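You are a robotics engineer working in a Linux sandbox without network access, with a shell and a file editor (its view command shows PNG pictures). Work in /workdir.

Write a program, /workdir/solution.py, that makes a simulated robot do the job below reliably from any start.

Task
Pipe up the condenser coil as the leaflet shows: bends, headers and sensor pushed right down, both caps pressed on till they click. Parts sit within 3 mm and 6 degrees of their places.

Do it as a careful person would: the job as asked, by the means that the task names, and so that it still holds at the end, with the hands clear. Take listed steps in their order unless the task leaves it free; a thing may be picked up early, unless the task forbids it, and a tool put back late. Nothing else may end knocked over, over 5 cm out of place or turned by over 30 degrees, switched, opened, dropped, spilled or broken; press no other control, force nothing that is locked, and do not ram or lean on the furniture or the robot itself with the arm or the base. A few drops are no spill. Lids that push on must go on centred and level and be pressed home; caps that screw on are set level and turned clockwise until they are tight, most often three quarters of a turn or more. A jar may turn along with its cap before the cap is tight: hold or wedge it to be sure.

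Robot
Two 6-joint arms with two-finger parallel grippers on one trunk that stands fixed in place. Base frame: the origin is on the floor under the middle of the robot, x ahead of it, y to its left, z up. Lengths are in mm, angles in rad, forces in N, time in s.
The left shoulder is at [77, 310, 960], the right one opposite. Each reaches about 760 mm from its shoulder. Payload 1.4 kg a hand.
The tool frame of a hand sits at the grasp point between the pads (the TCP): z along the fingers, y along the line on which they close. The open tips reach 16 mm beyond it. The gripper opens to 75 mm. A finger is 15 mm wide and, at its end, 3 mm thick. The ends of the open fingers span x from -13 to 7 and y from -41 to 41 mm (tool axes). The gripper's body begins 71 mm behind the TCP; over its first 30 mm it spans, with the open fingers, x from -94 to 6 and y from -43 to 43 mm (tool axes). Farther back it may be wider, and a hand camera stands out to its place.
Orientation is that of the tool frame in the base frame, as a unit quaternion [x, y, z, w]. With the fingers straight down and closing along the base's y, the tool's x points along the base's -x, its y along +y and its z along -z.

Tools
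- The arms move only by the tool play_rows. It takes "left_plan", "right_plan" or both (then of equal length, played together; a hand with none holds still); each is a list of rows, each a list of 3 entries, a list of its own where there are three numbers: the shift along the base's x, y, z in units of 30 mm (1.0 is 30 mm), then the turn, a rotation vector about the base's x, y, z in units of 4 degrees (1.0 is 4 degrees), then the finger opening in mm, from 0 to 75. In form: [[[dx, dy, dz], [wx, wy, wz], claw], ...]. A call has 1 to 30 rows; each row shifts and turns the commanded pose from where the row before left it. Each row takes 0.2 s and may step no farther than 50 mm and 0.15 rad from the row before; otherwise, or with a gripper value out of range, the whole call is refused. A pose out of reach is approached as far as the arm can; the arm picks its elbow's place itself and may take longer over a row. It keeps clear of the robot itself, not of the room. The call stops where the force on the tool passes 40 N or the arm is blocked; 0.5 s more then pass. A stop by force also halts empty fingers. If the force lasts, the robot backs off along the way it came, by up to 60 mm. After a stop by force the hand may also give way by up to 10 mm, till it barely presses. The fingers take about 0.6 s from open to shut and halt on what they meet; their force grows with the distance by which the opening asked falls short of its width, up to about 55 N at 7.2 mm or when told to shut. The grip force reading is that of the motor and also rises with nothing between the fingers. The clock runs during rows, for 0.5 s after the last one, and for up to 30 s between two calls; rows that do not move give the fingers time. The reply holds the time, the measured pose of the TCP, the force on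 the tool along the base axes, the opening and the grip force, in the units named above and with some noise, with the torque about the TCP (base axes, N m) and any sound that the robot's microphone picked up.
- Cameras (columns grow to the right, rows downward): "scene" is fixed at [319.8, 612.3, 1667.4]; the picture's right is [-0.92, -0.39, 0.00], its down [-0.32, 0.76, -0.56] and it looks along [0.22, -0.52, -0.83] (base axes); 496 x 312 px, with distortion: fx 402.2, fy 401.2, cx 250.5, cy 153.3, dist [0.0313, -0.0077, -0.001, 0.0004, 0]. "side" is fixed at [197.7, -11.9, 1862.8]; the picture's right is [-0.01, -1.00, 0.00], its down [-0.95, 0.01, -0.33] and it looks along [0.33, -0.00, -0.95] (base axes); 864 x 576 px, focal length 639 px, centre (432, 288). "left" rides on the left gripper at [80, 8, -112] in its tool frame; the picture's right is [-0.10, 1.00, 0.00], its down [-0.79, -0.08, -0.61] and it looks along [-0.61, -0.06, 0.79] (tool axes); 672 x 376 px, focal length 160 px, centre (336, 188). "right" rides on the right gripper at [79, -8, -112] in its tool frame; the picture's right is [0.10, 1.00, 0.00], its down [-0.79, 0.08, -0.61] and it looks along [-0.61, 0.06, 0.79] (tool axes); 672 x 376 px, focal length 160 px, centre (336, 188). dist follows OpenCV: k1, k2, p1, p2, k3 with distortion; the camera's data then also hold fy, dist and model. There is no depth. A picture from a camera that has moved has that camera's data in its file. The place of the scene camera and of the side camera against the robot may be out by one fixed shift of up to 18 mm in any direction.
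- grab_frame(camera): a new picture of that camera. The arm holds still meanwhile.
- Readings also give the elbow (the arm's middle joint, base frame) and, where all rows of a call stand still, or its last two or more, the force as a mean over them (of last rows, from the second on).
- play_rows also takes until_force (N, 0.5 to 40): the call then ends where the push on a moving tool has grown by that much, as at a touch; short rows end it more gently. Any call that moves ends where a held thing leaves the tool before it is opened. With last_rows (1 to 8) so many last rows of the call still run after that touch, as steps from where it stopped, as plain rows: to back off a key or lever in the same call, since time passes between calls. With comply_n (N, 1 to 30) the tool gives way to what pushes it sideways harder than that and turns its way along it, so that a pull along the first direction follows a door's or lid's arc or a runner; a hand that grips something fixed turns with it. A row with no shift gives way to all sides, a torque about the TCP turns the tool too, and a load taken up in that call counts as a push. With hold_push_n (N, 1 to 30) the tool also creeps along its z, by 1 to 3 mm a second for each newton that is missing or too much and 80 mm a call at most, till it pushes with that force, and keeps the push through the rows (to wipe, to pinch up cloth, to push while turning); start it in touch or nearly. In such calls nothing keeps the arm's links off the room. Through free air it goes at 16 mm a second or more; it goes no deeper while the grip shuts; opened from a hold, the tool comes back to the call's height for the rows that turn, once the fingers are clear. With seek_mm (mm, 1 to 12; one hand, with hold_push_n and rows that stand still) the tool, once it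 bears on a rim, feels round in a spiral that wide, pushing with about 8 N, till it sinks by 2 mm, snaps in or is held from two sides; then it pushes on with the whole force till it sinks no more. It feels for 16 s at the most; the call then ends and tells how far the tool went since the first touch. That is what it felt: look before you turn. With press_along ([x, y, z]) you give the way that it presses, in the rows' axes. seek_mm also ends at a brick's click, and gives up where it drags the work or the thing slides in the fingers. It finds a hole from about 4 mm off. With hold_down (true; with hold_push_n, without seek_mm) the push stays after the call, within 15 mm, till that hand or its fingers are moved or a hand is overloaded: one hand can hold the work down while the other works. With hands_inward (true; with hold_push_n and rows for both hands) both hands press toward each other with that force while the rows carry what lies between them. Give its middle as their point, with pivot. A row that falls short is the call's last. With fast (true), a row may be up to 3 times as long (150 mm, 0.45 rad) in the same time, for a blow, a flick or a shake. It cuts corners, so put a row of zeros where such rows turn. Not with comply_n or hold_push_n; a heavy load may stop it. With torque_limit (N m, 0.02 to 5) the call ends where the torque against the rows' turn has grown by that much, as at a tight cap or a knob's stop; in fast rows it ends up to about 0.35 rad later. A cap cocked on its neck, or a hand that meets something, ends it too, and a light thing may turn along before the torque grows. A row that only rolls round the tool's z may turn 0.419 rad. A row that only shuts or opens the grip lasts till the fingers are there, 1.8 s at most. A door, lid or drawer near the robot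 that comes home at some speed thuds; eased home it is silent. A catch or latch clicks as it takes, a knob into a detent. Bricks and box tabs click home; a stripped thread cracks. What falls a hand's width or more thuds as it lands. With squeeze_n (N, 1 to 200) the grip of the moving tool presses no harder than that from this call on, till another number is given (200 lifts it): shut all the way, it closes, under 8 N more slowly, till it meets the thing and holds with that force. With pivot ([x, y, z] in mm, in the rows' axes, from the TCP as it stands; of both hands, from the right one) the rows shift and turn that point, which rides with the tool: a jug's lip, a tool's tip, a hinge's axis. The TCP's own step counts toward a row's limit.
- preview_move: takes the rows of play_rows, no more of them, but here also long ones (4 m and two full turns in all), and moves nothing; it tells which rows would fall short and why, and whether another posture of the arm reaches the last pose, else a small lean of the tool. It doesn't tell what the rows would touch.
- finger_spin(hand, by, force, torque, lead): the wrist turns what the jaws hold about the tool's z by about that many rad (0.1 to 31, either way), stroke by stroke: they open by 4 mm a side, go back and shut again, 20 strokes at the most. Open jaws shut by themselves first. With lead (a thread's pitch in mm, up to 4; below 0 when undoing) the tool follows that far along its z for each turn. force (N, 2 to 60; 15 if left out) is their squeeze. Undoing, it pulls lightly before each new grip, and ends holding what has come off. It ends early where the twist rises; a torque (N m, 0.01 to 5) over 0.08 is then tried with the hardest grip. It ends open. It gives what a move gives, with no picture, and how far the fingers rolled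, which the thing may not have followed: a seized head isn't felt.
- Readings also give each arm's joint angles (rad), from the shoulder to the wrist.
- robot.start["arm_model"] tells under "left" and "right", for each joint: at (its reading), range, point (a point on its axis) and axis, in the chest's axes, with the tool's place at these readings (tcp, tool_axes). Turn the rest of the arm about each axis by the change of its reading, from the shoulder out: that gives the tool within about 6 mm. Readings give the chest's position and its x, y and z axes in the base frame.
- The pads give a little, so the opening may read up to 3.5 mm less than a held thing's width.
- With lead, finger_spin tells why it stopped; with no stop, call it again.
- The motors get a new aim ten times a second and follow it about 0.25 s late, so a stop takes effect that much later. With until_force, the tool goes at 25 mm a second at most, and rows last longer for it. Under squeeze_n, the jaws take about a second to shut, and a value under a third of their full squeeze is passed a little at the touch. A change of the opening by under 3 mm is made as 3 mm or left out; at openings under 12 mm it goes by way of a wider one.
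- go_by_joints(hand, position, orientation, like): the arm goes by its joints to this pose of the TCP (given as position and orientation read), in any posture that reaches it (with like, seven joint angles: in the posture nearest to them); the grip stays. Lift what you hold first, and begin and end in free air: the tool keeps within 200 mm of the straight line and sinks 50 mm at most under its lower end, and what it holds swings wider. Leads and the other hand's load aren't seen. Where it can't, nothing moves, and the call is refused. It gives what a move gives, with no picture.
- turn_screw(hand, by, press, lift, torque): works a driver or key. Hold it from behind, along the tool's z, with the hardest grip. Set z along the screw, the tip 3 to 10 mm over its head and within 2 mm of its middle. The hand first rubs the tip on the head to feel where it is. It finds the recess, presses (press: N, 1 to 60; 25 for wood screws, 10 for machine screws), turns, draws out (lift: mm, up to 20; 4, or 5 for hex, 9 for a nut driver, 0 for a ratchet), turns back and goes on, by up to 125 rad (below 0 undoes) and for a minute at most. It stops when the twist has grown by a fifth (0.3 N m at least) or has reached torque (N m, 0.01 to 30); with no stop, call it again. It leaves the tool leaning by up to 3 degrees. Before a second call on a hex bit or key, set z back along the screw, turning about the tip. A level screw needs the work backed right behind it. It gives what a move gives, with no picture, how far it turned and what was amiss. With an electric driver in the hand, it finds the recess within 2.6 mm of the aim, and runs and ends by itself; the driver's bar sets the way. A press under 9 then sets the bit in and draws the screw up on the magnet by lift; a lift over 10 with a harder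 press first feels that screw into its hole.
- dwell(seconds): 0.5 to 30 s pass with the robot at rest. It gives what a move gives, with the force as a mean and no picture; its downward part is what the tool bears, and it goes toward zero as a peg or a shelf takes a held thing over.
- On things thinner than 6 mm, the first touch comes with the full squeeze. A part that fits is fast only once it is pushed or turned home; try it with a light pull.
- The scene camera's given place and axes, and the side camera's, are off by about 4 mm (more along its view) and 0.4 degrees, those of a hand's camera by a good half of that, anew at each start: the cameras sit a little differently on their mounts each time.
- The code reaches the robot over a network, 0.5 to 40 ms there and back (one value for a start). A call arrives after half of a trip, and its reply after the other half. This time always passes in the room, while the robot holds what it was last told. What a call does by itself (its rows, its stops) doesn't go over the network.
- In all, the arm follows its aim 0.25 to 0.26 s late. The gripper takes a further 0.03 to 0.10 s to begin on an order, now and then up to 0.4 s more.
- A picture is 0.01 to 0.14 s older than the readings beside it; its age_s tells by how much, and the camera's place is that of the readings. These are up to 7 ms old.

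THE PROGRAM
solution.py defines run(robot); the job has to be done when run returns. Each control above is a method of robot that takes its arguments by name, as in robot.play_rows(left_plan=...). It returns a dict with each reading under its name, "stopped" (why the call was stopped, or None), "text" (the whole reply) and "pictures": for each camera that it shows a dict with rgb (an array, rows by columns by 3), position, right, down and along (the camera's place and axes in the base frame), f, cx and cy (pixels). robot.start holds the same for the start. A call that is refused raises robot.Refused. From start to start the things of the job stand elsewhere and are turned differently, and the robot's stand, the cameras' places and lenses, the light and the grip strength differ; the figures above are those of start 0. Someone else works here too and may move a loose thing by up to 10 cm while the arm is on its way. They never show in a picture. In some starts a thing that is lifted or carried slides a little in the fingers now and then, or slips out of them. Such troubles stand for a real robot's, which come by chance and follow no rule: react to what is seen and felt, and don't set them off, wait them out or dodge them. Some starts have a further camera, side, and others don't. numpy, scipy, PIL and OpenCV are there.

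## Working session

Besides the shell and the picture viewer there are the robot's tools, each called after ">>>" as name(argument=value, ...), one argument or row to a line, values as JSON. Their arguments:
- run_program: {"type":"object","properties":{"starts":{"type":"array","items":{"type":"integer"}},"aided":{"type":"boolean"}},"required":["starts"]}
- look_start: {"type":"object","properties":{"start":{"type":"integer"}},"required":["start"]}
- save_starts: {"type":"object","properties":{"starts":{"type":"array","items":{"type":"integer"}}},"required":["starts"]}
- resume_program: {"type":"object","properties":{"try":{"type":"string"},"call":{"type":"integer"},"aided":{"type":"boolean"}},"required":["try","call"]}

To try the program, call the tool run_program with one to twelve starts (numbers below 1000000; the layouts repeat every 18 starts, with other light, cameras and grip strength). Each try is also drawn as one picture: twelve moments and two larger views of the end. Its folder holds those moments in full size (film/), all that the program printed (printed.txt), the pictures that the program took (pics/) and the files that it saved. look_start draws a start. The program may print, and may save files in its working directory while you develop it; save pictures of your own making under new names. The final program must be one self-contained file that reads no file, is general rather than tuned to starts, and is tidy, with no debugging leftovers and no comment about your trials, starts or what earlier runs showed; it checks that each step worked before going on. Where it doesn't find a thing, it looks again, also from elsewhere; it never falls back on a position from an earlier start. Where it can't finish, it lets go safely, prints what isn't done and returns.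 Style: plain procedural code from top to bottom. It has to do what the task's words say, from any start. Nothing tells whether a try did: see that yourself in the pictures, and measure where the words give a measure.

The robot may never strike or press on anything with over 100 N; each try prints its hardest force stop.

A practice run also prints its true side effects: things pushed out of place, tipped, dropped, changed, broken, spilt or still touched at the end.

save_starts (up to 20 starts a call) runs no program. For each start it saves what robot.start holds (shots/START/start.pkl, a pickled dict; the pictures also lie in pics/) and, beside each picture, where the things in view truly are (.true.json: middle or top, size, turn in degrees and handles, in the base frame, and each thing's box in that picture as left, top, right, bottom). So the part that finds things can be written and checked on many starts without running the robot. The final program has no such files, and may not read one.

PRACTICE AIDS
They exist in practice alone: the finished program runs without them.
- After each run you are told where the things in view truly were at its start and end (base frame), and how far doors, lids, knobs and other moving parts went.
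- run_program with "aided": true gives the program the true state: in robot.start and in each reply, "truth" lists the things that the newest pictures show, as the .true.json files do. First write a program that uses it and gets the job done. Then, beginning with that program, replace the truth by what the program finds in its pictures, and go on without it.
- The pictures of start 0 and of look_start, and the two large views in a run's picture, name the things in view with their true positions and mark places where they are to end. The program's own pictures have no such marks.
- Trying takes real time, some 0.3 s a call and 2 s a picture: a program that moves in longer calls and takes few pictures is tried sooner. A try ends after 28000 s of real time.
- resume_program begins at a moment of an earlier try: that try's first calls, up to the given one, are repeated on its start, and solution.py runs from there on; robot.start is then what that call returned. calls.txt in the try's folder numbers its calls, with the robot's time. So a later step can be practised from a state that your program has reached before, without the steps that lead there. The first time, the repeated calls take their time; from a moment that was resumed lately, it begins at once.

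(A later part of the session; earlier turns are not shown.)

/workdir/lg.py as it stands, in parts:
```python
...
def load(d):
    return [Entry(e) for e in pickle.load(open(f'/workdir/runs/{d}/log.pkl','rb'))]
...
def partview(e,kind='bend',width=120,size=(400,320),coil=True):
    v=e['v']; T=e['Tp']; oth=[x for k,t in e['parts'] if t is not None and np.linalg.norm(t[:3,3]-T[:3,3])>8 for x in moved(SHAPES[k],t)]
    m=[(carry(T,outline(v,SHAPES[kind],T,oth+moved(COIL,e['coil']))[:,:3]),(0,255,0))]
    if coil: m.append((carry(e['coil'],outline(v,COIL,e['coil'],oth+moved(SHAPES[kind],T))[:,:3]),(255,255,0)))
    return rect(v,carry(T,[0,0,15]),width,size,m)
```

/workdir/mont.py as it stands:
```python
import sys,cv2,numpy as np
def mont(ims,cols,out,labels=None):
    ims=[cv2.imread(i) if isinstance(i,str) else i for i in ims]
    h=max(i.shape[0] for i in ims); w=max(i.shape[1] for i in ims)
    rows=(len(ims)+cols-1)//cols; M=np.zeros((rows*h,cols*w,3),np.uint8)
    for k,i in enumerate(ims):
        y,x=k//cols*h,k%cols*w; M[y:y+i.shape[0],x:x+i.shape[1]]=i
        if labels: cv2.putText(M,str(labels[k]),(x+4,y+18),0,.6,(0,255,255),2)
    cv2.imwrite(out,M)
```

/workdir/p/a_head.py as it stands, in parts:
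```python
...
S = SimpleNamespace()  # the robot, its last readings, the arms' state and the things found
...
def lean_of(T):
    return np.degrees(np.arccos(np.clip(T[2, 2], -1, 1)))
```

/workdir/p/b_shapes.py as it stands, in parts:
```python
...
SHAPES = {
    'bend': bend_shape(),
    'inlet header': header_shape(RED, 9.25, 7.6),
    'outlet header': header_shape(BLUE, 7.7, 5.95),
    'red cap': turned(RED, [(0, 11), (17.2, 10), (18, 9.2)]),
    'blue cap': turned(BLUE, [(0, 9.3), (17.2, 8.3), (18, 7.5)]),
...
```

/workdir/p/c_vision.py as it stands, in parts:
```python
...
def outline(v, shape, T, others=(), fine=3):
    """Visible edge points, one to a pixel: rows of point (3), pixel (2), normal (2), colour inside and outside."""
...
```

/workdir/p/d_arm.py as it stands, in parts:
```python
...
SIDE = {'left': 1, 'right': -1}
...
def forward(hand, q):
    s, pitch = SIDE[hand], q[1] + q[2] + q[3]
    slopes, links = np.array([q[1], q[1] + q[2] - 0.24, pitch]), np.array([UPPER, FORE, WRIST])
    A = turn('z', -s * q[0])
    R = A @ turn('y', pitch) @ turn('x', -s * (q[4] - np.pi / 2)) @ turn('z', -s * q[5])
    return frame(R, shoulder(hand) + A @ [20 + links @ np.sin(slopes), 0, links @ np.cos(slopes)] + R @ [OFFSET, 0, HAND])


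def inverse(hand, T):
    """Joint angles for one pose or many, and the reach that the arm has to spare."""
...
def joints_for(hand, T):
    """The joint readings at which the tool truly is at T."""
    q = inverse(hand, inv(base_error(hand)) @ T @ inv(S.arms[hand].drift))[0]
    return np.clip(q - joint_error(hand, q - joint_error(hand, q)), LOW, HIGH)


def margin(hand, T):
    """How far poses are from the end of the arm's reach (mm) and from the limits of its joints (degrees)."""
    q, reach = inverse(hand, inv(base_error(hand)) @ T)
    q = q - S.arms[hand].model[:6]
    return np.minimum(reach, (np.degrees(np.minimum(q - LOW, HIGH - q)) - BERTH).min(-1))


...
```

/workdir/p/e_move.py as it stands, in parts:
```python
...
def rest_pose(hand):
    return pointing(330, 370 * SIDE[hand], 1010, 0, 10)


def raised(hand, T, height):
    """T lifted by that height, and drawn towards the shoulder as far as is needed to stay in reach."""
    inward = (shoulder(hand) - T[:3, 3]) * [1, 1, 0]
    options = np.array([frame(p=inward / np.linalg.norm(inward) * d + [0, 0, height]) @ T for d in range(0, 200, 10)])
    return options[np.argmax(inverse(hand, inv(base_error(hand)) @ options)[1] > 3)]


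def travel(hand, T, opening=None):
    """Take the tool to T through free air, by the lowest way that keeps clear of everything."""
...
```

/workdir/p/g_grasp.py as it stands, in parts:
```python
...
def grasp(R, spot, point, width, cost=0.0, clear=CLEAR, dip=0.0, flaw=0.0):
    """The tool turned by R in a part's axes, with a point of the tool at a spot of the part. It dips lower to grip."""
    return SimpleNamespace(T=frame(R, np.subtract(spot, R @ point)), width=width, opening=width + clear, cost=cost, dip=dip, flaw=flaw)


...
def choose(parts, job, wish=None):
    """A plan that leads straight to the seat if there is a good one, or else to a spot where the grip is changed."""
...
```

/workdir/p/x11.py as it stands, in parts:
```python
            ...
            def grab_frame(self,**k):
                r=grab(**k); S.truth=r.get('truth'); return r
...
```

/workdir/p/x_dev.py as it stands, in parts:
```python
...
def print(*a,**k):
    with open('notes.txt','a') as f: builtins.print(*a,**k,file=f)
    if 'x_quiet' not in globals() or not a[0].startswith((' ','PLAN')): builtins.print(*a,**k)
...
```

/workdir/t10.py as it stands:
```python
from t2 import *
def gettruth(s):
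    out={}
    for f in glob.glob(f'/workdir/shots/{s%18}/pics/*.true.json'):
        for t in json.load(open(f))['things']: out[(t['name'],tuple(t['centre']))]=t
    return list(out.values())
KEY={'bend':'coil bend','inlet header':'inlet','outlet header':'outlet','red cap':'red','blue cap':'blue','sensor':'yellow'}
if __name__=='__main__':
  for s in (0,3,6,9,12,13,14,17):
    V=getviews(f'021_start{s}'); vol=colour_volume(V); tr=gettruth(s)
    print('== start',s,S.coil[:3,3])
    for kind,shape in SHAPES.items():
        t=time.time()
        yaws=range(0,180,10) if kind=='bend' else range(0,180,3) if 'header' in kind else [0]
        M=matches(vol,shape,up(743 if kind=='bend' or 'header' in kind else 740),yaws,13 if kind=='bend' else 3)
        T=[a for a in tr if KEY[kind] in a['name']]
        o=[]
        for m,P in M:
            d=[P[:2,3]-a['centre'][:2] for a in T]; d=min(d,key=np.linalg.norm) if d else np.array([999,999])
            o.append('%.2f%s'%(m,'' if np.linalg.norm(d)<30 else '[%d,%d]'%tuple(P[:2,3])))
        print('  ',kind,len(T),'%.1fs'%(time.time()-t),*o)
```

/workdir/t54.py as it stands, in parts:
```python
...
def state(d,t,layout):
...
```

```bash
cd /workdir; grep -n -B8 -A3 "the part is not" runs/035_start260/notes.txt | cut -c1-240 | head -110; cat t46.py
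```

```text
39-    settle [ 0.61  1.38 -0.55]
40-    settle [-0.17  0.47  1.87]
41-    held True [-0.42 -0.05 -0.07] 0.95 209 [ 0.83  0.36  0.16 -0.21  0.03 -0.36] 49.2
42-    hover [ 0.44 -0.19  2.59] [ 0.01 -0.18] 0.49
43-    sunk [ 0.77  0.62 11.06] [-0.5  -0.14]
44-    sunk [ 2.03  0.3  10.83] [-1.18 -0.12]
45-    wiggled [-6.03  0.89  2.95] [1.44 0.71]
46-    STOP stopped in row 8 (right hand): the held thing left the tool; the commanded pose is now the measured one
47:bend: the part is not in the hand 203.8 []
48-    seen bend 1 True 0.95 151 [-0.07  0.16  0.67] [-1.08  0.28]
49-    survey [] inl 0.54 0.80 out 0.57 0.88 ben 0.62 0.79 ben 0.62 0.79 ben 0.61 0.80 ben 0.60 0.70 ben 0.60 0.81 ben 0.59 0.81 ben 0.58 0.78 ben 0.57 0.62 red 0.89 0.87 blu 0.86 0.98 sen 0.82 0.87
50-PLAN 268s  bend left 79 [510. 129. 746.] lean 0 tilt 48 cant 0 50.8 66.8 margin [21. 30.] gap [4. 2.] sight 1.0 
51-    found 0.83 126 [-2.9  -4.1  -0.61  0.   -0.02  0.07]
52-    settle [ 1.96  0.77 -0.92]
53-    found 0.61 62 [-0.31  0.45 -0.76 -0.01 -0.   -0.02]
54-    settle [0.19 0.45 0.66]
55-    found 0.34 32 [-0.41  0.67 -0.58 -0.02  0.01 -0.01]
56:bend: the part is not where it was 293.0 []
57-    survey [] inl 0.54 0.82 out 0.57 0.87 ben 0.63 0.79 ben 0.62 0.80 ben 0.61 0.79 ben 0.60 0.82 ben 0.59 0.72 ben 0.59 0.83 ben 0.58 0.71 ben 0.58 0.80 red 0.89 0.89 blu 0.85 0.97 sen 0.82 0.85
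58-PLAN 349s  bend left 81 [510. 129. 746.] lean 0 tilt 48 cant 0 50.8 66.8 margin [21. 30.] gap [4. 2.] sight 1.0 
59-    found 0.83 127 [-3.66 -3.32 -0.22 -0.    0.   -0.01]
60-    settle [ 1.27 -0.04  3.  ]
61-    found 0.64 76 [ 0.46  0.3  -1.17 -0.02 -0.01 -0.03]
62-    settle [ 0.58 -0.02 -1.19]
63-    found 0.4 39 [-0.05  1.01 -0.83 -0.02  0.01 -0.01]
64:bend: the part is not where it was 374.5 []
65-    survey [] inl 0.54 0.80 out 0.57 0.88 ben 0.62 0.78 ben 0.62 0.84 ben 0.61 0.80 ben 0.60 0.81 ben 0.59 0.74 ben 0.59 0.82 ben 0.59 0.82 ben 0.57 0.70 red 0.89 0.91 blu 0.86 0.98 sen 0.81 0.82
66-PLAN 431s  bend left 80 [510. 129. 746.] lean 0 tilt 48 cant 0 50.8 66.8 margin [21. 30.] gap [4. 2.] sight 1.0 
67-    found 0.74 115 [-3.04 -3.75 -0.11  0.   -0.01  0.11]
--
254-    hover [ 0.76 -1.17  1.34] [-0.6  -0.41] 1.45
255-    sunk [-0.54  1.69  9.73] [-0.46 -0.25]
256-    sunk [-0.01 -0.62  2.56] [-0.33 -0.42]
257-    held True [ 0.2   0.15 -0.07] 0.72 109 [-0.17  0.15  0.09  0.72 -0.5  -0.12] 11.2
258-    centred [ 0.44 -0.03  0.99] [-1.   -0.03] 0.48
259-    seen bend 1 True 0.88 160 [-0.05  0.03 -0.09] [-0.07 -0.51]
260-PLAN 984s  inlet header left 82 [788. 341. 745.] lean 0 tilt 72 cant 0 15.8 31.8 margin [ 9. 23.] gap [ 2. 12.] sight 1.0 
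261-    found 0.18 72 [ 7.68 -0.16 -2.35 -0.1  -0.07  0.44]
262:inlet header: the part is not where it was 994.0 []
263-    survey [] inl 0.54 0.77 out 0.57 0.88 red 0.89 0.89 blu 0.85 0.98 sen 0.82 0.81
264-PLAN 1053s  inlet header left 137 [788. 341. 745.] lean 0 tilt 72 cant 0 15.8 31.8 margin [ 8. 23.] gap [ 2. 12.] sight 1.0 
265-    found 0.19 72 [ 6.01  0.53 -1.85 -0.12 -0.07  0.5 ]
266:inlet header: the part is not where it was 1065.8 []
267-    survey [] inl 0.54 0.79 out 0.57 0.88 red 0.88 0.89 blu 0.85 0.99 sen 0.81 0.83
268-PLAN 1124s  inlet header left 79 [788. 341. 745.] lean 0 tilt 72 cant 0 15.8 31.8 margin [ 9. 23.] gap [ 2. 12.] sight 1.0 
269-    found 0.12 50 [ 6.29 -1.14 -1.46 -0.05 -0.02  0.15]
270:inlet header: the part is not where it was 1137.6 []
271-    survey [] inl 0.54 0.78 out 0.57 0.89 red 0.89 0.89 blu 0.85 0.99 sen 0.81 0.85
272-PLAN 1197s  inlet header left 88 [788. 341. 745.] lean 0 tilt 72 cant 0 15.8 31.8 margin [ 9. 23.] gap [ 2. 12.] sight 1.0 
273-    found 0.2 86 [ 7.25  0.94 -2.2  -0.11 -0.04  0.83]
274:inlet header: the part is not where it was 1212.7 []
275-    survey [] inl 0.54 0.78 out 0.57 0.87 red 0.89 0.87 blu 0.85 0.99 sen 0.81 0.85
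276-PLAN 1272s  inlet header left 81 [787. 341. 745.] lean 0 tilt 72 cant 0 15.8 31.8 margin [ 9. 23.] gap [ 2. 12.] sight 1.0 
277-    found 0.81 307 [ 3.75 -0.84 -5.75 -0.11 -0.74  0.55]
278-    settle [ 0.8  -0.95  1.59]
279-    found 0.18 140 [-0.83  0.66  0.23 -0.08 -0.04  0.13]
280:inlet header: the part is not where it was 1294.9 []
281-    survey [] inl 0.54 0.78 out 0.57 0.90 red 0.89 0.89 blu 0.86 0.98 sen 0.81 0.87
282-PLAN 1352s  inlet header left 91 [788. 341. 745.] lean 0 tilt 72 cant 0 15.8 31.8 margin [ 9. 23.] gap [ 2. 12.] sight 1.0 
283-    found 0.25 105 [ 5.74 -0.52 -2.36 -0.1  -0.03  0.78]
284:inlet header: the part is not where it was 1372.0 []
285-    survey [] inl 0.54 0.79 out 0.57 0.88 red 0.89 0.90 blu 0.86 0.98 sen 0.81 0.83
286-PLAN 1431s  inlet header left 75 [787. 341. 745.] lean 0 tilt 72 cant 0 15.8 31.8 margin [ 9. 23.] gap [ 2. 12.] sight 1.0 
287-    found 0.19 89 [ 6.98 -0.38 -1.61 -0.09 -0.04  0.46]
288:inlet header: the part is not where it was 1445.1 []
289-    survey [] inl 0.54 0.76 out 0.57 0.89 red 0.88 0.87 blu 0.86 0.98 sen 0.81 0.84
290-PLAN 1504s  inlet header left 92 [788. 341. 745.] lean 0 tilt 72 cant 0 15.8 31.8 margin [ 9. 23.] gap [ 2. 12.] sight 1.0 
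291-    found 0.8 300 [ 5.   -0.61 -7.39 -0.23 -0.86  0.44]
292-    settle [-0.1  -0.92  1.8 ]
293-    found 0.17 127 [-0.92  2.04  0.66 -0.03 -0.09  0.15]
294:inlet header: the part is not where it was 1529.1 []
295-    survey [] inl 0.54 0.76 out 0.57 0.88 red 0.89 0.91 blu 0.86 0.98 sen 0.81 0.82
296-PLAN 1587s  inlet header left 85 [788. 341. 745.] lean 0 tilt 72 cant 0 15.8 31.8 margin [ 9. 23.] gap [ 2. 12.] sight 1.0 
297-    found 0.24 112 [ 4.79 -0.69 -1.7  -0.1   0.    0.73]
298:inlet header: the part is not where it was 1605.9 []
299-    survey [] inl 0.53 0.75 out 0.57 0.87 red 0.89 0.89 blu 0.85 0.98 sen 0.80 0.85
300-PLAN 1665s  inlet header left 84 [788. 341. 745.] lean 0 tilt 72 cant 0 15.8 31.8 margin [ 9. 23.] gap [ 2. 12.] sight 1.0 
301-    found 0.16 77 [ 7.02 -0.28 -1.63 -0.08 -0.07  0.54]
302:inlet header: the part is not where it was 1679.1 []
303-    survey [] inl 0.54 0.75 out 0.57 0.88 red 0.89 0.88 blu 0.86 0.99 sen 0.80 0.84
304-PLAN 1738s  outlet header right 108 [ 691. -213.  745.] lean 0 tilt 52 cant 0 12.7 28.7 margin [30. 36.] gap [ 6. 12.] sight 1.0 
305-    found 0.94 469 [-0.49  2.14 -0.07  0.17  0.19 -0.2 ]
from lg import *
ims=[];names=[]
for a in sys.argv[1:]:
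    d,t0,t1,tags=a.split(':'); 
    for e in [e for e in load(d) if float(t0)<=e['time']<=float(t1) and e['tag'] in tags.split(',')][:6]:
        ims.append(partview(e,e['kind'],260 if 'header' in e['kind'] else 140,(300,240),False)); names.append('%s %s %.0f'%(d[-3:],e['tag'],e['time']))
mont(ims,6,'v/a.png',names)
```

```bash
cd /workdir; cat lg.py; python3 - <<'E'
from lg import *
L=load('runs/035_start260')
for e in L:
    if e['tag']=='pre' and e['kind']=='inlet header' and e['time']<1300: builtins.print(e['time'],e['T'][:3,3],e['Tp'][:3,3],e['coil'][:3,3],np.degrees(e['models']['left'][:6]))
E
```

```text
import glob,sys
for f in sorted(glob.glob('/workdir/p/[a-w]_*.py')): exec(compile(open(f).read(),f,'exec'))
exec(open('/workdir/p/x_dev.py').read())
from mont import mont
class Entry(dict):
    def __getitem__(e,k):
        if k=='rgb':
            r=dict.__getitem__(e,'rgb'); return cv2.imdecode(r,1)[...,::-1].copy() if r.ndim<3 else r
        if k=='v': return SimpleNamespace(T=e['T'],rgb=e['rgb'],f=e['f'],c=e['c'],dist=e['dist'],blind=e['blind'])
        return dict.__getitem__(e,k)
def load(d):
    return [Entry(e) for e in pickle.load(open(f'/workdir/runs/{d}/log.pkl','rb'))]
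def rect(v,target,width=120,size=(400,320),marks=()):
    T=v.T; z=np.array(target,float)-T[:3,3]; f=size[0]*np.linalg.norm(z)/width; z/=np.linalg.norm(z); x=np.cross(z,(0,0,1)); x/=np.linalg.norm(x); y=np.cross(z,x)
    a,b=np.meshgrid(np.arange(size[0])-size[0]/2+.5,np.arange(size[1])-size[1]/2+.5)
    D=(a[...,None]*x+b[...,None]*y+f*z)@T[:3,:3]
    im=cv2.remap(np.ascontiguousarray(v.rgb[...,::-1],np.float32),pixels(v,D).astype(np.float32),None,cv2.INTER_CUBIC).clip(0,255).astype(np.uint8)
    for P,col in marks:
        P=P-T[:3,3]
        for p in P:
            if p@z>10: cv2.circle(im,(int(p@x/(p@z)*f+size[0]/2),int(p@y/(p@z)*f+size[1]/2)),1 if size[1]>500 else 0,col,-1)
    return im
def partview(e,kind='bend',width=120,size=(400,320),coil=True):
    v=e['v']; T=e['Tp']; oth=[x for k,t in e['parts'] if t is not None and np.linalg.norm(t[:3,3]-T[:3,3])>8 for x in moved(SHAPES[k],t)]
    m=[(carry(T,outline(v,SHAPES[kind],T,oth+moved(COIL,e['coil']))[:,:3]),(0,255,0))]
    if coil: m.append((carry(e['coil'],outline(v,COIL,e['coil'],oth+moved(SHAPES[kind],T))[:,:3]),(255,255,0)))
    return rect(v,carry(T,[0,0,15]),width,size,m)Traceback (most recent call last):
  File "<stdin>", line 2, in <module>
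  File "/workdir/lg.py", line 12, in load
    return [Entry(e) for e in pickle.load(open(f'/workdir/runs/{d}/log.pkl','rb'))]
                                          ~~~~^^^^^^^^^^^^^^^^^^^^^^^^^^^^^^^^^^^
FileNotFoundError: [Errno 2] No such file or directory: '/workdir/runs/runs/035_start260/log.pkl'
```

```bash
cd /workdir; python3 - <<'E'
from lg import *
L=load('035_start260')
ims=[];names=[]
for e in L:
    if e['tag']=='pre' and e['kind']=='inlet header' and e['time']<1300:
        builtins.print(e['time'],e['T'][:3,3],e['Tp'][:3,3],e['coil'][:3,3],np.degrees(e['models']['left'][:6]),e['models']['left'][6:9])
        if e['time']<1000 or e['time']>1250: ims.append(partview(e,e['kind'],260,(600,480),False)); names.append('%.0f'%e['time'])
for e in L:
    if e['tag']=='pre' and e['kind']=='bend' and 285<e['time']<295: ims.append(partview(e,e['kind'],140,(600,480),False)); names.append('%.0f'%e['time'])
mont(ims,3,'v/a.png',names)
E
```

```text
994.0 [654.75 302.87 867.39] [780.3  343.09 742.76] [668.64  48.7  853.5 ] [-0.43  0.19 -1.27 -4.4   0.28 -3.74] [-14.69  -7.2   -1.08]
1065.8 [655.42 301.83 869.15] [781.84 342.29 743.22] [668.64  48.7  853.5 ] [-0.4   0.18 -1.3  -4.38  0.28 -3.74] [-14.62  -7.15  -1.14]
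1137.6 [653.6  303.32 868.41] [781.85 343.81 743.78] [668.64  48.7  853.5 ] [-0.38  0.17 -1.28 -4.4   0.27 -3.74] [-14.55  -7.18  -1.01]
1212.7 [654.72 302.33 864.78] [780.59 342.31 742.8 ] [668.64  48.7  853.5 ] [-0.37  0.14 -1.27 -4.41  0.27 -3.74] [-14.49  -7.25  -0.99]
1288.3 [655.2  302.79 865.98] [784.06 342.88 739.53] [668.64  48.7  853.5 ] [-0.36  0.13 -1.26 -4.42  0.25 -3.75] [-14.44  -7.3   -0.93]
1294.9 [647.11 296.53 807.95] [784.7  342.03 739.74] [668.64  48.7  853.5 ] [-0.36  0.13 -1.26 -4.42  0.25 -3.75] [-14.44  -7.3   -0.93]
```

View /workdir/v/a.png

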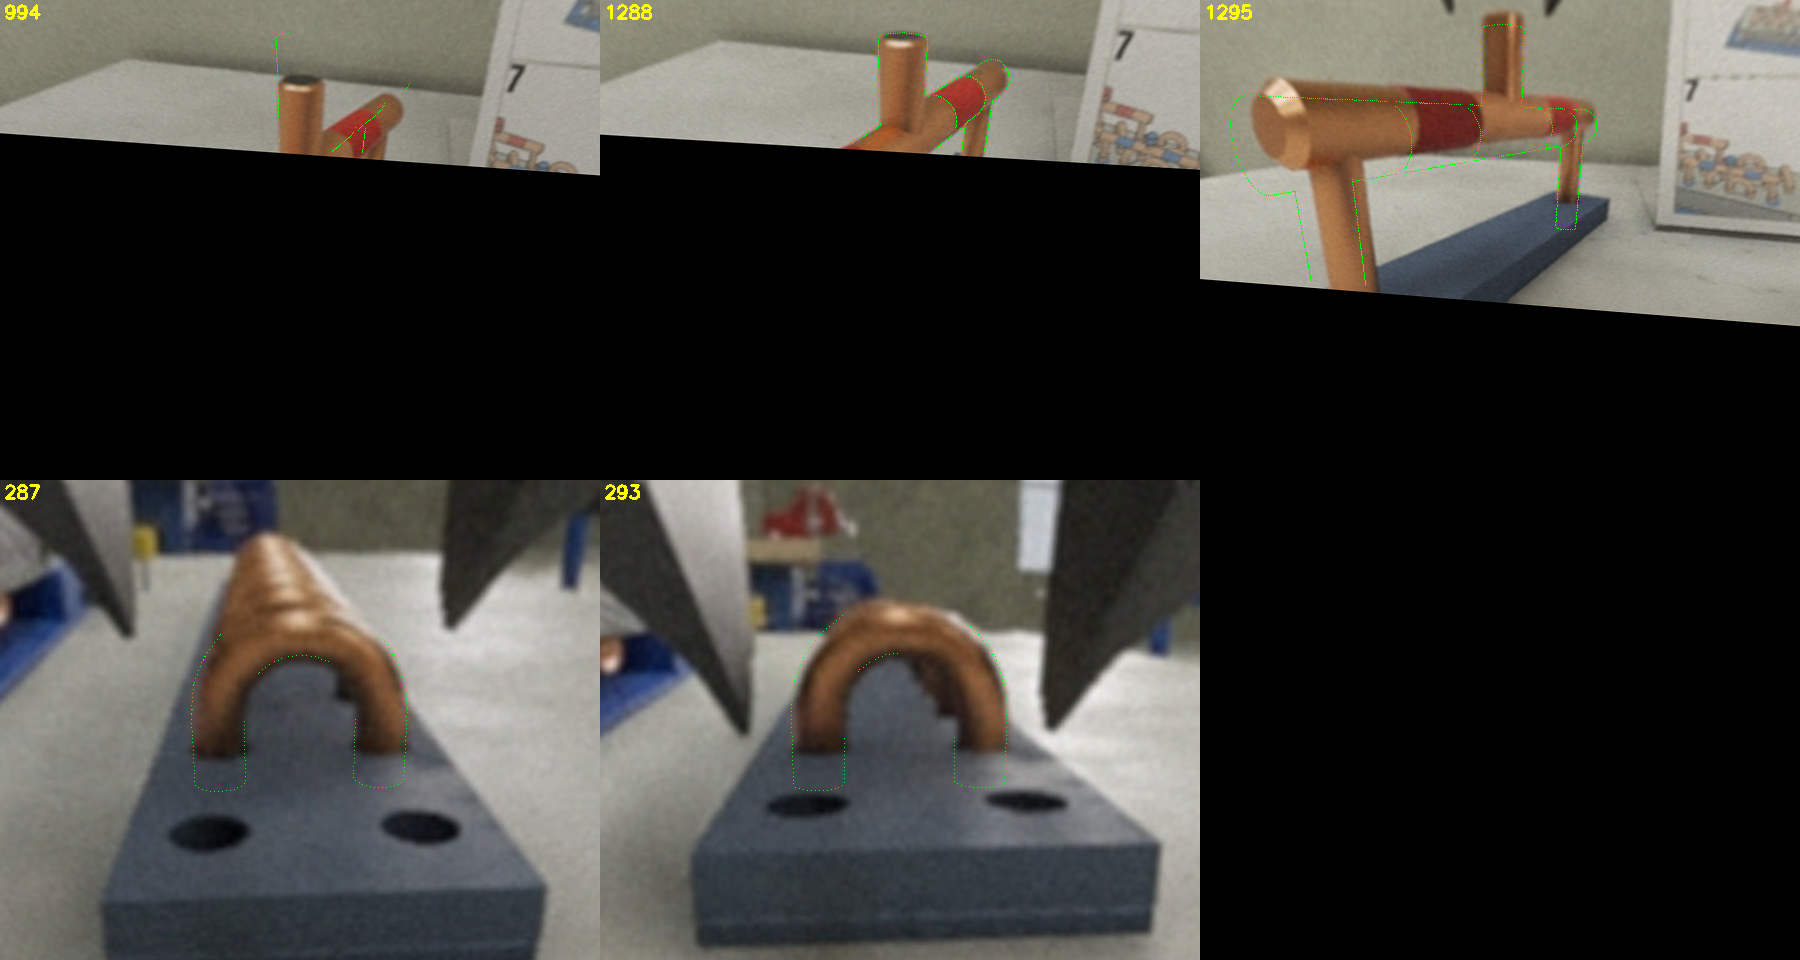

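```bash
cd /workdir; python3 - <<'E'
from lg import *
L=load('035_start260')
ims=[];names=[]
for e in L:
    if e['tag']=='pre' and e['kind']=='inlet header' and e['time']<1300:
        tr=[a for a in e['truth'] if 'inlet' in a['name']]
        builtins.print(e['time'],e['T'][:3,3],e['T'][:3,2],e['T'][:3,0], tr and tr[0].get('box'))
        im=e['rgb'][...,::-1].copy(); v=e['v']
        P=[t for k,t in e['parts'] if k=='inlet header'][0]
        for uv in outline(v,SHAPES['inlet header'],P)[:,3:5]: im[int(uv[1]),int(uv[0])]=(0,255,0)
        ims.append(im); names.append('%.0f'%e['time'])
mont(ims,3,'v/a.png',names)
E
```

```text
994.0 [654.75 302.87 867.39] [0.88 0.28 0.38] [-0.34  0.94  0.09] None
1065.8 [655.42 301.83 869.15] [0.88 0.28 0.38] [-0.34  0.94  0.09] None
1137.6 [653.6  303.32 868.41] [0.89 0.28 0.37] [-0.33  0.94  0.1 ] None
1212.7 [654.72 302.33 864.78] [0.88 0.28 0.37] [-0.34  0.94  0.09] None
1288.3 [655.2  302.79 865.98] [0.88 0.28 0.38] [-0.34  0.94  0.09] None
1294.9 [647.11 296.53 807.95] [0.9  0.29 0.33] [-0.34  0.93  0.11] None
```

View /workdir/v/a.png

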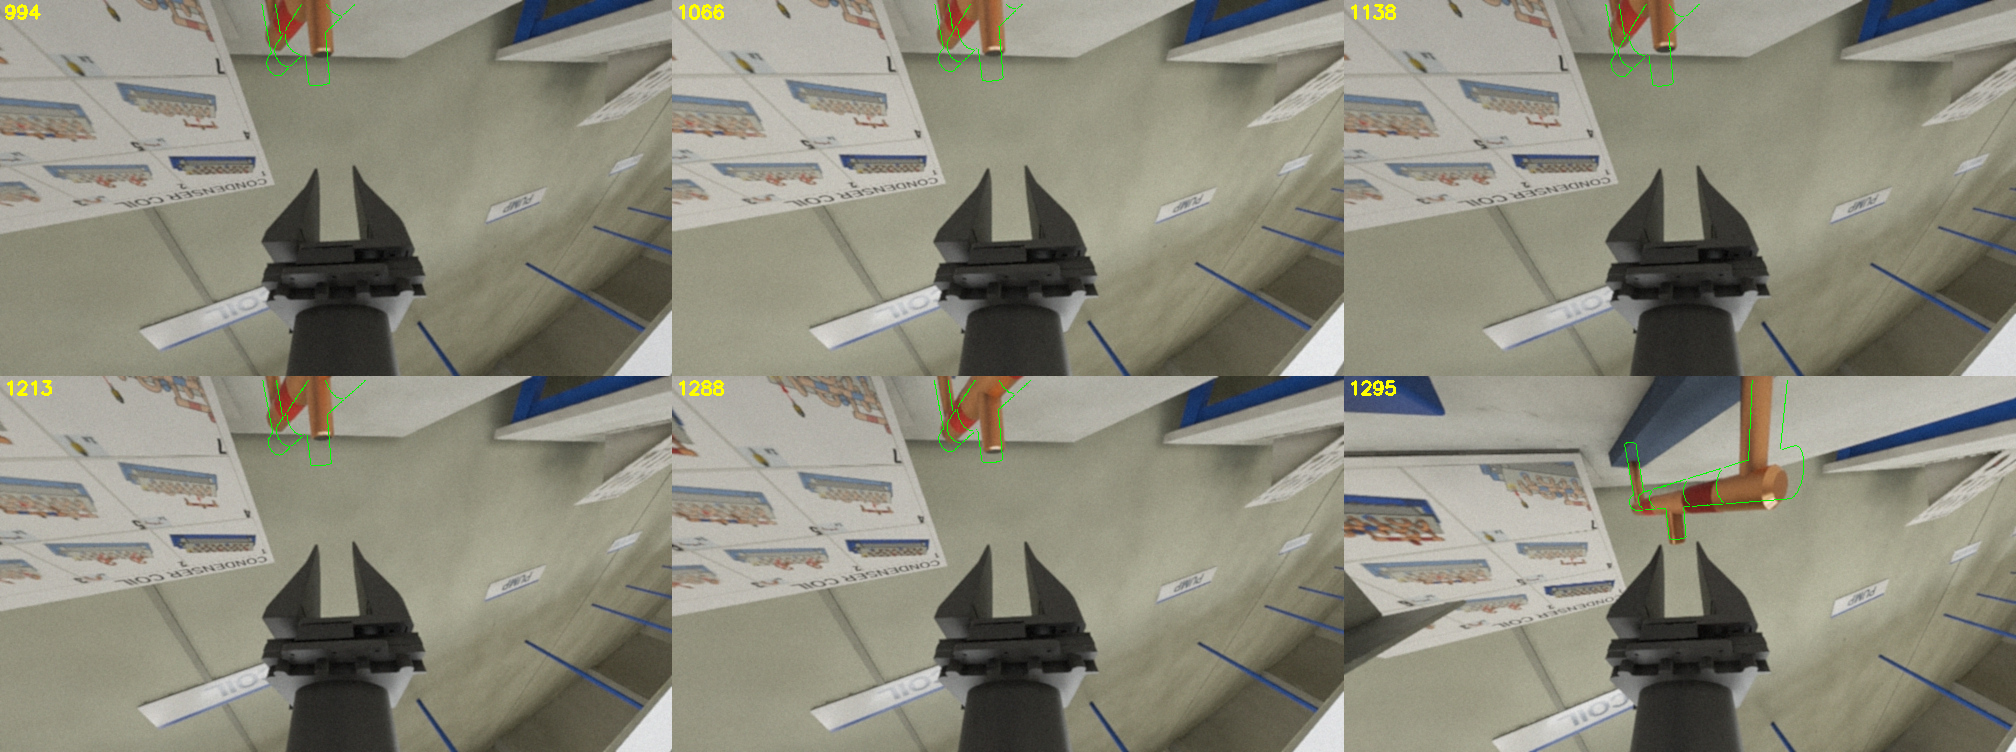

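```bash
cd /workdir; ls runs/035_start260; grep -n -E " 9(7|8|9)[0-9]\.[0-9]" runs/035_start260/calls.txt | cut -c1-260 | tail -14; ls runs/035_start260/pics | head -3; ls runs/035_start260/pics | wc -l
```

```text
calls.txt
film
film.png
log.pkl
notes.txt
pics
printed.txt
solution.py
354:354 973.0 s play_rows
355:355 976.9 s play_rows
356:356 977.0 s grab_frame
357:357 978.2 s play_rows
358:358 984.1 s play_rows
359:359 984.1 s grab_frame
360:360 989.0 s play_rows
361:361 994.0 s play_rows
362:362 994.0 s grab_frame
000_left.json
000_left.png
000_right.json
660
```

```bash
cd /workdir; ls runs/035_start260/pics | grep -E "^36[0-3]|^35[89]"; cat t54.py; python3 - <<'E'
import json,glob
for f in sorted(glob.glob('/workdir/runs/035_start260/pics/*left.json')):
    j=json.load(open(f)); p=j['position']
    if abs(p[0]-655)<25 and abs(p[1]-303)<12: print(f[-14:],p,j.get('age_s'))
E
```

```text
359_left.json
359_left.png
361_left.json
361_left.png
363_left.json
363_left.png
from t15 import *
from lg import load
import builtins
print=builtins.print
def state(d,t,layout):
    scene(layout,False); S.reading['time']=t
    L=load(d); e=[e for e in L if e['time']<=t][-1]; nxt=[e for e in L if e['time']>t][0]
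    S.coil=e['coil']; S.parts=[]
    for k,T in nxt['parts']:
        if T is not None:
            p=new_part(k,T); p.seated=p.done=T[2,3]>820
    S.fixtures=find_fixtures([x['v'] for x in L if x['tag']=='s' and x['time']<=t][-12:])
    return list_jobs()
def show():
    maps=relief(); im=np.clip((maps[0]-735)*1.5,0,255).astype(np.uint8); cv2.imwrite('v/a.png',cv2.resize(im[100:380,100:650][::-1,::-1],None,fx=2,fy=2,interpolation=0))
if __name__=='__main__':
    jobs=state('034_start237',2188,3); show()
    j=jobs[12]; cap=[p for p in S.parts if p.kind=='red cap']; print(cap[0].T[:3,3],S.coil[:3,3])
    o=choose(cap,j); print(o and (o.hand,o.merit,o.direct))
    G=GRASPS['red cap']
    for hand in SIDE:
        a=ratings(hand,'red cap',G,[cap[0].T],relief(taking=cap))[0]; b=ratings(hand,'red cap',G,ways_round('red cap',j.seat),relief(cap),taking=False).max(0)
        tilts=np.array([round(180-lean_of(g.T)) for g in G])
        print(hand,[(t,round(a[tilts==t].max()),round(b[tilts==t].max())) for t in sorted(set(tilts))])
    for least in (20,0,-30,-60,-100): print(least,len(handy_spots('red cap',j.seat,least)))
/411_left.json [660.8, 297.8, 858.6] 0.035
/444_left.json [661.4, 297.5, 860.3] 0.037
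/477_left.json [659.5, 298.3, 859.7] 0.049
/510_left.json [660.6, 297.4, 856.1] 0.03
/543_left.json [661.0, 297.8, 857.2] 0.025
/545_left.json [652.2, 293.3, 800.2] 0.055
/577_left.json [660.2, 298.7, 856.8] 0.031
/610_left.json [658.5, 297.9, 856.1] 0.056
/642_left.json [659.8, 296.6, 857.6] 0.036
/645_left.json [650.1, 293.6, 799.1] 0.057
/677_left.json [658.9, 299.2, 857.0] 0.053
/709_left.json [658.3, 298.7, 855.5] 0.045
```

```bash
cd /workdir; cat > t59.py <<'E'
from t54 import *
import lg
jobs=state('035_start260',985,8)
L=load('035_start260'); e=[e for e in L if e['time']>993][0]
for h in SIDE: S.arms[h].model=e['models'][h]
S.fixtures=e['fixtures']
p=[p for p in S.parts if p.kind=='inlet header']
o=choose(p,jobs[10]); T=o.part.T@o.grasp.T; print(o.hand,T[:3,3],margin('left',T),180-lean_of(T))
arm=S.arms['left']; arm.q=joints_for('left',rest_pose('left')); arm.command=forward('left',arm.q)
import t15
def fake(hand,joints,opening=None,**o):
    for q in joints: print(np.degrees(q).round(1),forward(hand,q)[:3,3].round(),inverse(hand,forward(hand,q))[1].round(1))
travel.__globals__['play']=fake
travel('left',raised('left',T,60),30)
E
python3 t59.py
```

```text
left [777.11 336.58 827.88] 8.66109308352145 72.12035976393506
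[-13.5   9.   89.3  74.7  88.4  -9.5] [ 350.  372. 1000.] 108.2
[-12.7  12.5  86.4  71.   89.6  -8.4] [379. 377. 995.] 100.3
[-12.   16.   83.5  67.3  90.8  -7.3] [407. 381. 989.] 92.7
[-11.2  19.5  80.6  63.7  92.   -6.2] [436. 385. 982.] 85.4
[-10.4  22.9  77.7  60.   93.1  -5.2] [464. 387. 976.] 78.3
[-9.6 26.4 74.8 56.4 94.3 -4.1] [492. 389. 969.] 71.5
[-8.9 29.9 71.9 52.7 95.5 -3. ] [519. 390. 963.] 65.0
[-8.1 33.4 69.  49.  96.7 -2. ] [545. 390. 956.] 58.8
[-7.3 36.9 66.1 45.4 97.9 -0.9] [571. 390. 949.] 52.9
[-6.6 40.3 63.2 41.7 99.1  0.2] [596. 388. 942.] 47.2
[ -5.8  43.8  60.3  38.  100.3   1.3] [621. 386. 935.] 41.9
[ -5.   47.3  57.4  34.4 101.5   2.3] [644. 383. 927.] 36.9
[ -4.3  50.8  54.5  30.7 102.7   3.4] [666. 379. 920.] 32.2
[ -3.5  54.2  51.5  27.  103.9   4.5] [686. 375. 913.] 27.8
[ -2.7  57.7  48.6  23.4 105.1   5.5] [706. 370. 905.] 23.7
[ -1.9  61.2  45.7  19.7 106.3   6.6] [724. 364. 898.] 20.0
[ -1.2  64.7  42.8  16.  107.5   7.7] [741. 358. 891.] 16.5
[ -0.4  68.2  39.9  12.4 108.7   8.8] [756. 352. 883.] 13.4
[  0.4  71.6  37.    8.7 109.8   9.8] [769. 345. 876.] 10.6
[  0.8  73.7  35.3   6.5 110.6  10.5] [777. 341. 872.] 9.1
[  1.1  74.8  34.4   5.4 110.9  10.8] [780. 339. 870.] 8.3
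[  1.1  75.1  34.1   5.  111.   10.9] [781. 338. 869.] 8.1
```

```bash
cd /workdir; cat > solution.py <<'E'
import numpy as np,cv2
def run(robot):
    ims=[]
    print(robot.start['text'])
    for k in range(8):
        r=robot.grab_frame(camera='left'); p=r['pictures']['left']
        print(r['time'],r['left_position'],r['left_joint angles'],p['position'],p.get('age_s'))
        ims.append(np.array(p['rgb'])[:150,220:420,::-1])
        if k>=3: robot.dwell(seconds=0.5)
    cv2.imwrite('strip.png',cv2.resize(np.vstack([np.hstack(ims[:4]),np.hstack(ims[4:])]),None,fx=2,fy=2))
E
```

```text
(no output)
```

>>> resume_program(
  try="035_start260",
  call=361,
)

```text
start 260: the program crashed; ended at 994 s after 1 calls; force stops 0; side effects: none; picture: runs/036_start260/film.png
truly, at the start (base frame, mm): copper coil bend middle [500.0, 173.0, 766.0], turned -4.0 degrees; copper coil bend middle [497.0, 131.0, 766.0], turned -4.0 degrees; copper coil bend middle [494.0, 89.0, 766.0], turned -4.0 degrees; copper coil bend middle [492.0, 47.0, 766.0], turned -4.0 degrees; copper coil bend middle [489.0, 5.0, 766.0], turned -4.0 degrees; copper coil bend middle [486.0, -37.0, 766.0], turned -4.0 degrees; copper coil bend middle [483.0, -79.0, 766.0], turned -4.0 degrees; copper coil bend middle [481.0, -121.0, 766.0], turned -4.0 degrees; copper coil bend middle [478.0, -163.0, 766.0], turned -4.0 degrees; copper coil bend middle [475.0, -204.0, 766.0], turned -4.0 degrees; inlet header middle [774.0, 341.0, 793.0], turned -15.0 degrees; outlet header middle [677.0, -211.0, 793.0], turned -1.0 degrees; yellow coil sensor middle [567.0, -277.0, 767.0], turned 10.0 degrees; red header cap middle [605.0, 312.0, 749.0], turned 125.0 degrees; blue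 header cap middle [710.0, -333.0, 749.0], turned -111.0 degrees
truly, at the end (base frame, mm): copper coil bend middle [688.0, 136.0, 862.0], turned 90.0 degrees; copper coil bend middle [655.0, 116.0, 862.0], turned 90.0 degrees; copper coil bend middle [622.0, 136.0, 862.0], turned 90.0 degrees; copper coil bend middle [638.0, 183.0, 862.0], turned -30.0 degrees; copper coil bend middle [639.0, 31.0, 862.0], turned -30.0 degrees; copper coil bend middle [672.0, -83.0, 862.0], turned 30.0 degrees; copper coil bend middle [671.0, 69.0, 862.0], turned 29.0 degrees; copper coil bend middle [622.0, -17.0, 862.0], turned -90.0 degrees; copper coil bend middle [655.0, -36.0, 862.0], turned -90.0 degrees; copper coil bend middle [688.0, -16.0, 862.0], turned -90.0 degrees; inlet header middle [774.0, 341.0, 793.0], turned -15.0 degrees; outlet header middle [677.0, -211.0, 793.0], turned -1.0 degrees; yellow coil sensor middle [567.0, -277.0, 767.0], turned 10.0 degrees; red header cap middle [605.0, 312.0, 749.0], turned 125.0 degrees; blue header cap middle [710.0, -333.0, 749.0], turned -111.0 degrees; header holder block middle [774.0, 341.0, 747.0], turned -105.0 degrees
time: 994.0
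left_position: [786.5, 341.2, 895.3]
left_orientation: [-0.166, 0.803, 0.096, 0.564]
left_contact_force: [4.2, 0.5, 0.3]
left_torque: [0.02, 0.11, -0.02]
left_width: 32.2
left_finger_force: 0.3
left_joint angles: [0.014, 1.295, 0.0, 0.559, 0.096, 1.934, 0.175]
left_elbow: [334.2, 296.0, 1032.0]
right_position: [322.1, -369.6, 1016.3]
right_orientation: [0.001, 0.992, -0.005, 0.123]
right_contact_force: [1.2, 0.5, 0.5]
right_torque: [0.03, -0.05, -0.03]
right_width: 27.2
right_finger_force: 0.1
right_joint angles: [-0.251, -0.054, 0.0, 1.721, 1.236, 1.52, -0.244]
right_elbow: [64.9, -301.0, 1224.0]
left joints allow a turn about the tool's z of: [1.571, -1.745]
chest position: [0.2, 0.0, 960.0]
chest axes: [[1.0, 0.0, 0.0], [0.0, 1.0, 0.0], [0.0, 0.0, 1.0]]
Traceback (most recent call last):
  File "solution.py", line 7, in run
    print(r['time'],r['left_position'],r['left_joint angles'],p['position'],p.get('age_s'))
          ~^^^^^^^^
KeyError: 'time'
```

```bash
cd /workdir; cat > solution.py <<'E'
import numpy as np,cv2
def run(robot):
    ims=[]
    for k in range(8):
        r=robot.grab_frame(camera='left'); p=r['pictures']['left']
        print(p['position'],p.get('age_s'))
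        ims.append(np.array(p['rgb'])[:150,220:420,::-1])
        if k>=2: r=robot.dwell(seconds=0.5); print(r['time'],r['left_position'],r['left_joint angles'],r['left_contact_force'])
    cv2.imwrite('strip.png',cv2.resize(np.vstack([np.hstack(ims[:4]),np.hstack(ims[4:])]),None,fx=2,fy=2))
E
```

```text
(no output)
```

>>> resume_program(
  try="035_start260",
  call=361,
)

```text
start 260: the program ran to its end; ended at 1000 s after 14 calls; force stops 0; side effects: none; picture: runs/037_start260/film.png
truly, at the start (base frame, mm): copper coil bend middle [500.0, 173.0, 766.0], turned -4.0 degrees; copper coil bend middle [497.0, 131.0, 766.0], turned -4.0 degrees; copper coil bend middle [494.0, 89.0, 766.0], turned -4.0 degrees; copper coil bend middle [492.0, 47.0, 766.0], turned -4.0 degrees; copper coil bend middle [489.0, 5.0, 766.0], turned -4.0 degrees; copper coil bend middle [486.0, -37.0, 766.0], turned -4.0 degrees; copper coil bend middle [483.0, -79.0, 766.0], turned -4.0 degrees; copper coil bend middle [481.0, -121.0, 766.0], turned -4.0 degrees; copper coil bend middle [478.0, -163.0, 766.0], turned -4.0 degrees; copper coil bend middle [475.0, -204.0, 766.0], turned -4.0 degrees; inlet header middle [774.0, 341.0, 793.0], turned -15.0 degrees; outlet header middle [677.0, -211.0, 793.0], turned -1.0 degrees; yellow coil sensor middle [567.0, -277.0, 767.0], turned 10.0 degrees; red header cap middle [605.0, 312.0, 749.0], turned 125.0 degrees; blue header cap middle [710.0, -333.0, 749.0], turned -111.0 degrees
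truly, at the end (base frame, mm): copper coil bend middle [688.0, 136.0, 862.0], turned 90.0 degrees; copper coil bend middle [655.0, 116.0, 862.0], turned 90.0 degrees; copper coil bend middle [622.0, 136.0, 862.0], turned 90.0 degrees; copper coil bend middle [638.0, 183.0, 862.0], turned -30.0 degrees; copper coil bend middle [639.0, 31.0, 862.0], turned -30.0 degrees; copper coil bend middle [672.0, -83.0, 862.0], turned 30.0 degrees; copper coil bend middle [671.0, 69.0, 862.0], turned 29.0 degrees; copper coil bend middle [622.0, -17.0, 862.0], turned -90.0 degrees; copper coil bend middle [655.0, -36.0, 862.0], turned -90.0 degrees; copper coil bend middle [688.0, -16.0, 862.0], turned -90.0 degrees; inlet header middle [774.0, 341.0, 793.0], turned -15.0 degrees; outlet header middle [677.0, -211.0, 793.0], turned -1.0 degrees; yellow coil sensor middle [567.0, -277.0, 767.0], turned 10.0 degrees; red header cap middle [605.0, 312.0, 749.0], turned 125.0 degrees; blue header cap middle [710.0, -333.0, 749.0], turned -111.0 degrees; header holder block middle [774.0, 341.0, 747.0], turned -105.0 degrees
[660.9 297.7 858.6] 0.035
[660.6 297.7 858.1] 0.052
[660.2 297.7 857.9] 0.048
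995.1 [784.8, 341.1, 889.7] [0.016, 1.295, 0.0, 0.571, 0.096, 1.934, 0.175] [2.7, -0.4, 0.8]
[658.7 297.8 854.8] 0.039
996.1 [784.7, 341.0, 889.4] [0.016, 1.295, 0.0, 0.572, 0.096, 1.934, 0.175] [1.8, -0.5, 1.9]
[658.6 297.8 854.6] 0.029
997.2 [784.7, 340.9, 889.2] [0.016, 1.295, 0.0, 0.572, 0.096, 1.934, 0.175] [2.1, 0.3, 1.4]
[658.5 297.7 854.4] 0.043
998.3 [784.4, 340.9, 888.9] [0.016, 1.295, 0.0, 0.572, 0.096, 1.934, 0.175] [3.4, -0.6, 1.8]
[658.6 297.6 854.3] 0.034
999.3 [783.7, 340.4, 886.0] [0.017, 1.295, 0.0, 0.581, 0.091, 1.937, 0.176] [-0.2, 0.2, 1.1]
[658.1 296.8 851.8] 0.025
1000.4 [783.7, 340.4, 885.9] [0.017, 1.295, 0.0, 0.581, 0.091, 1.937, 0.176] [-1.4, 1.0, -0.1]
```

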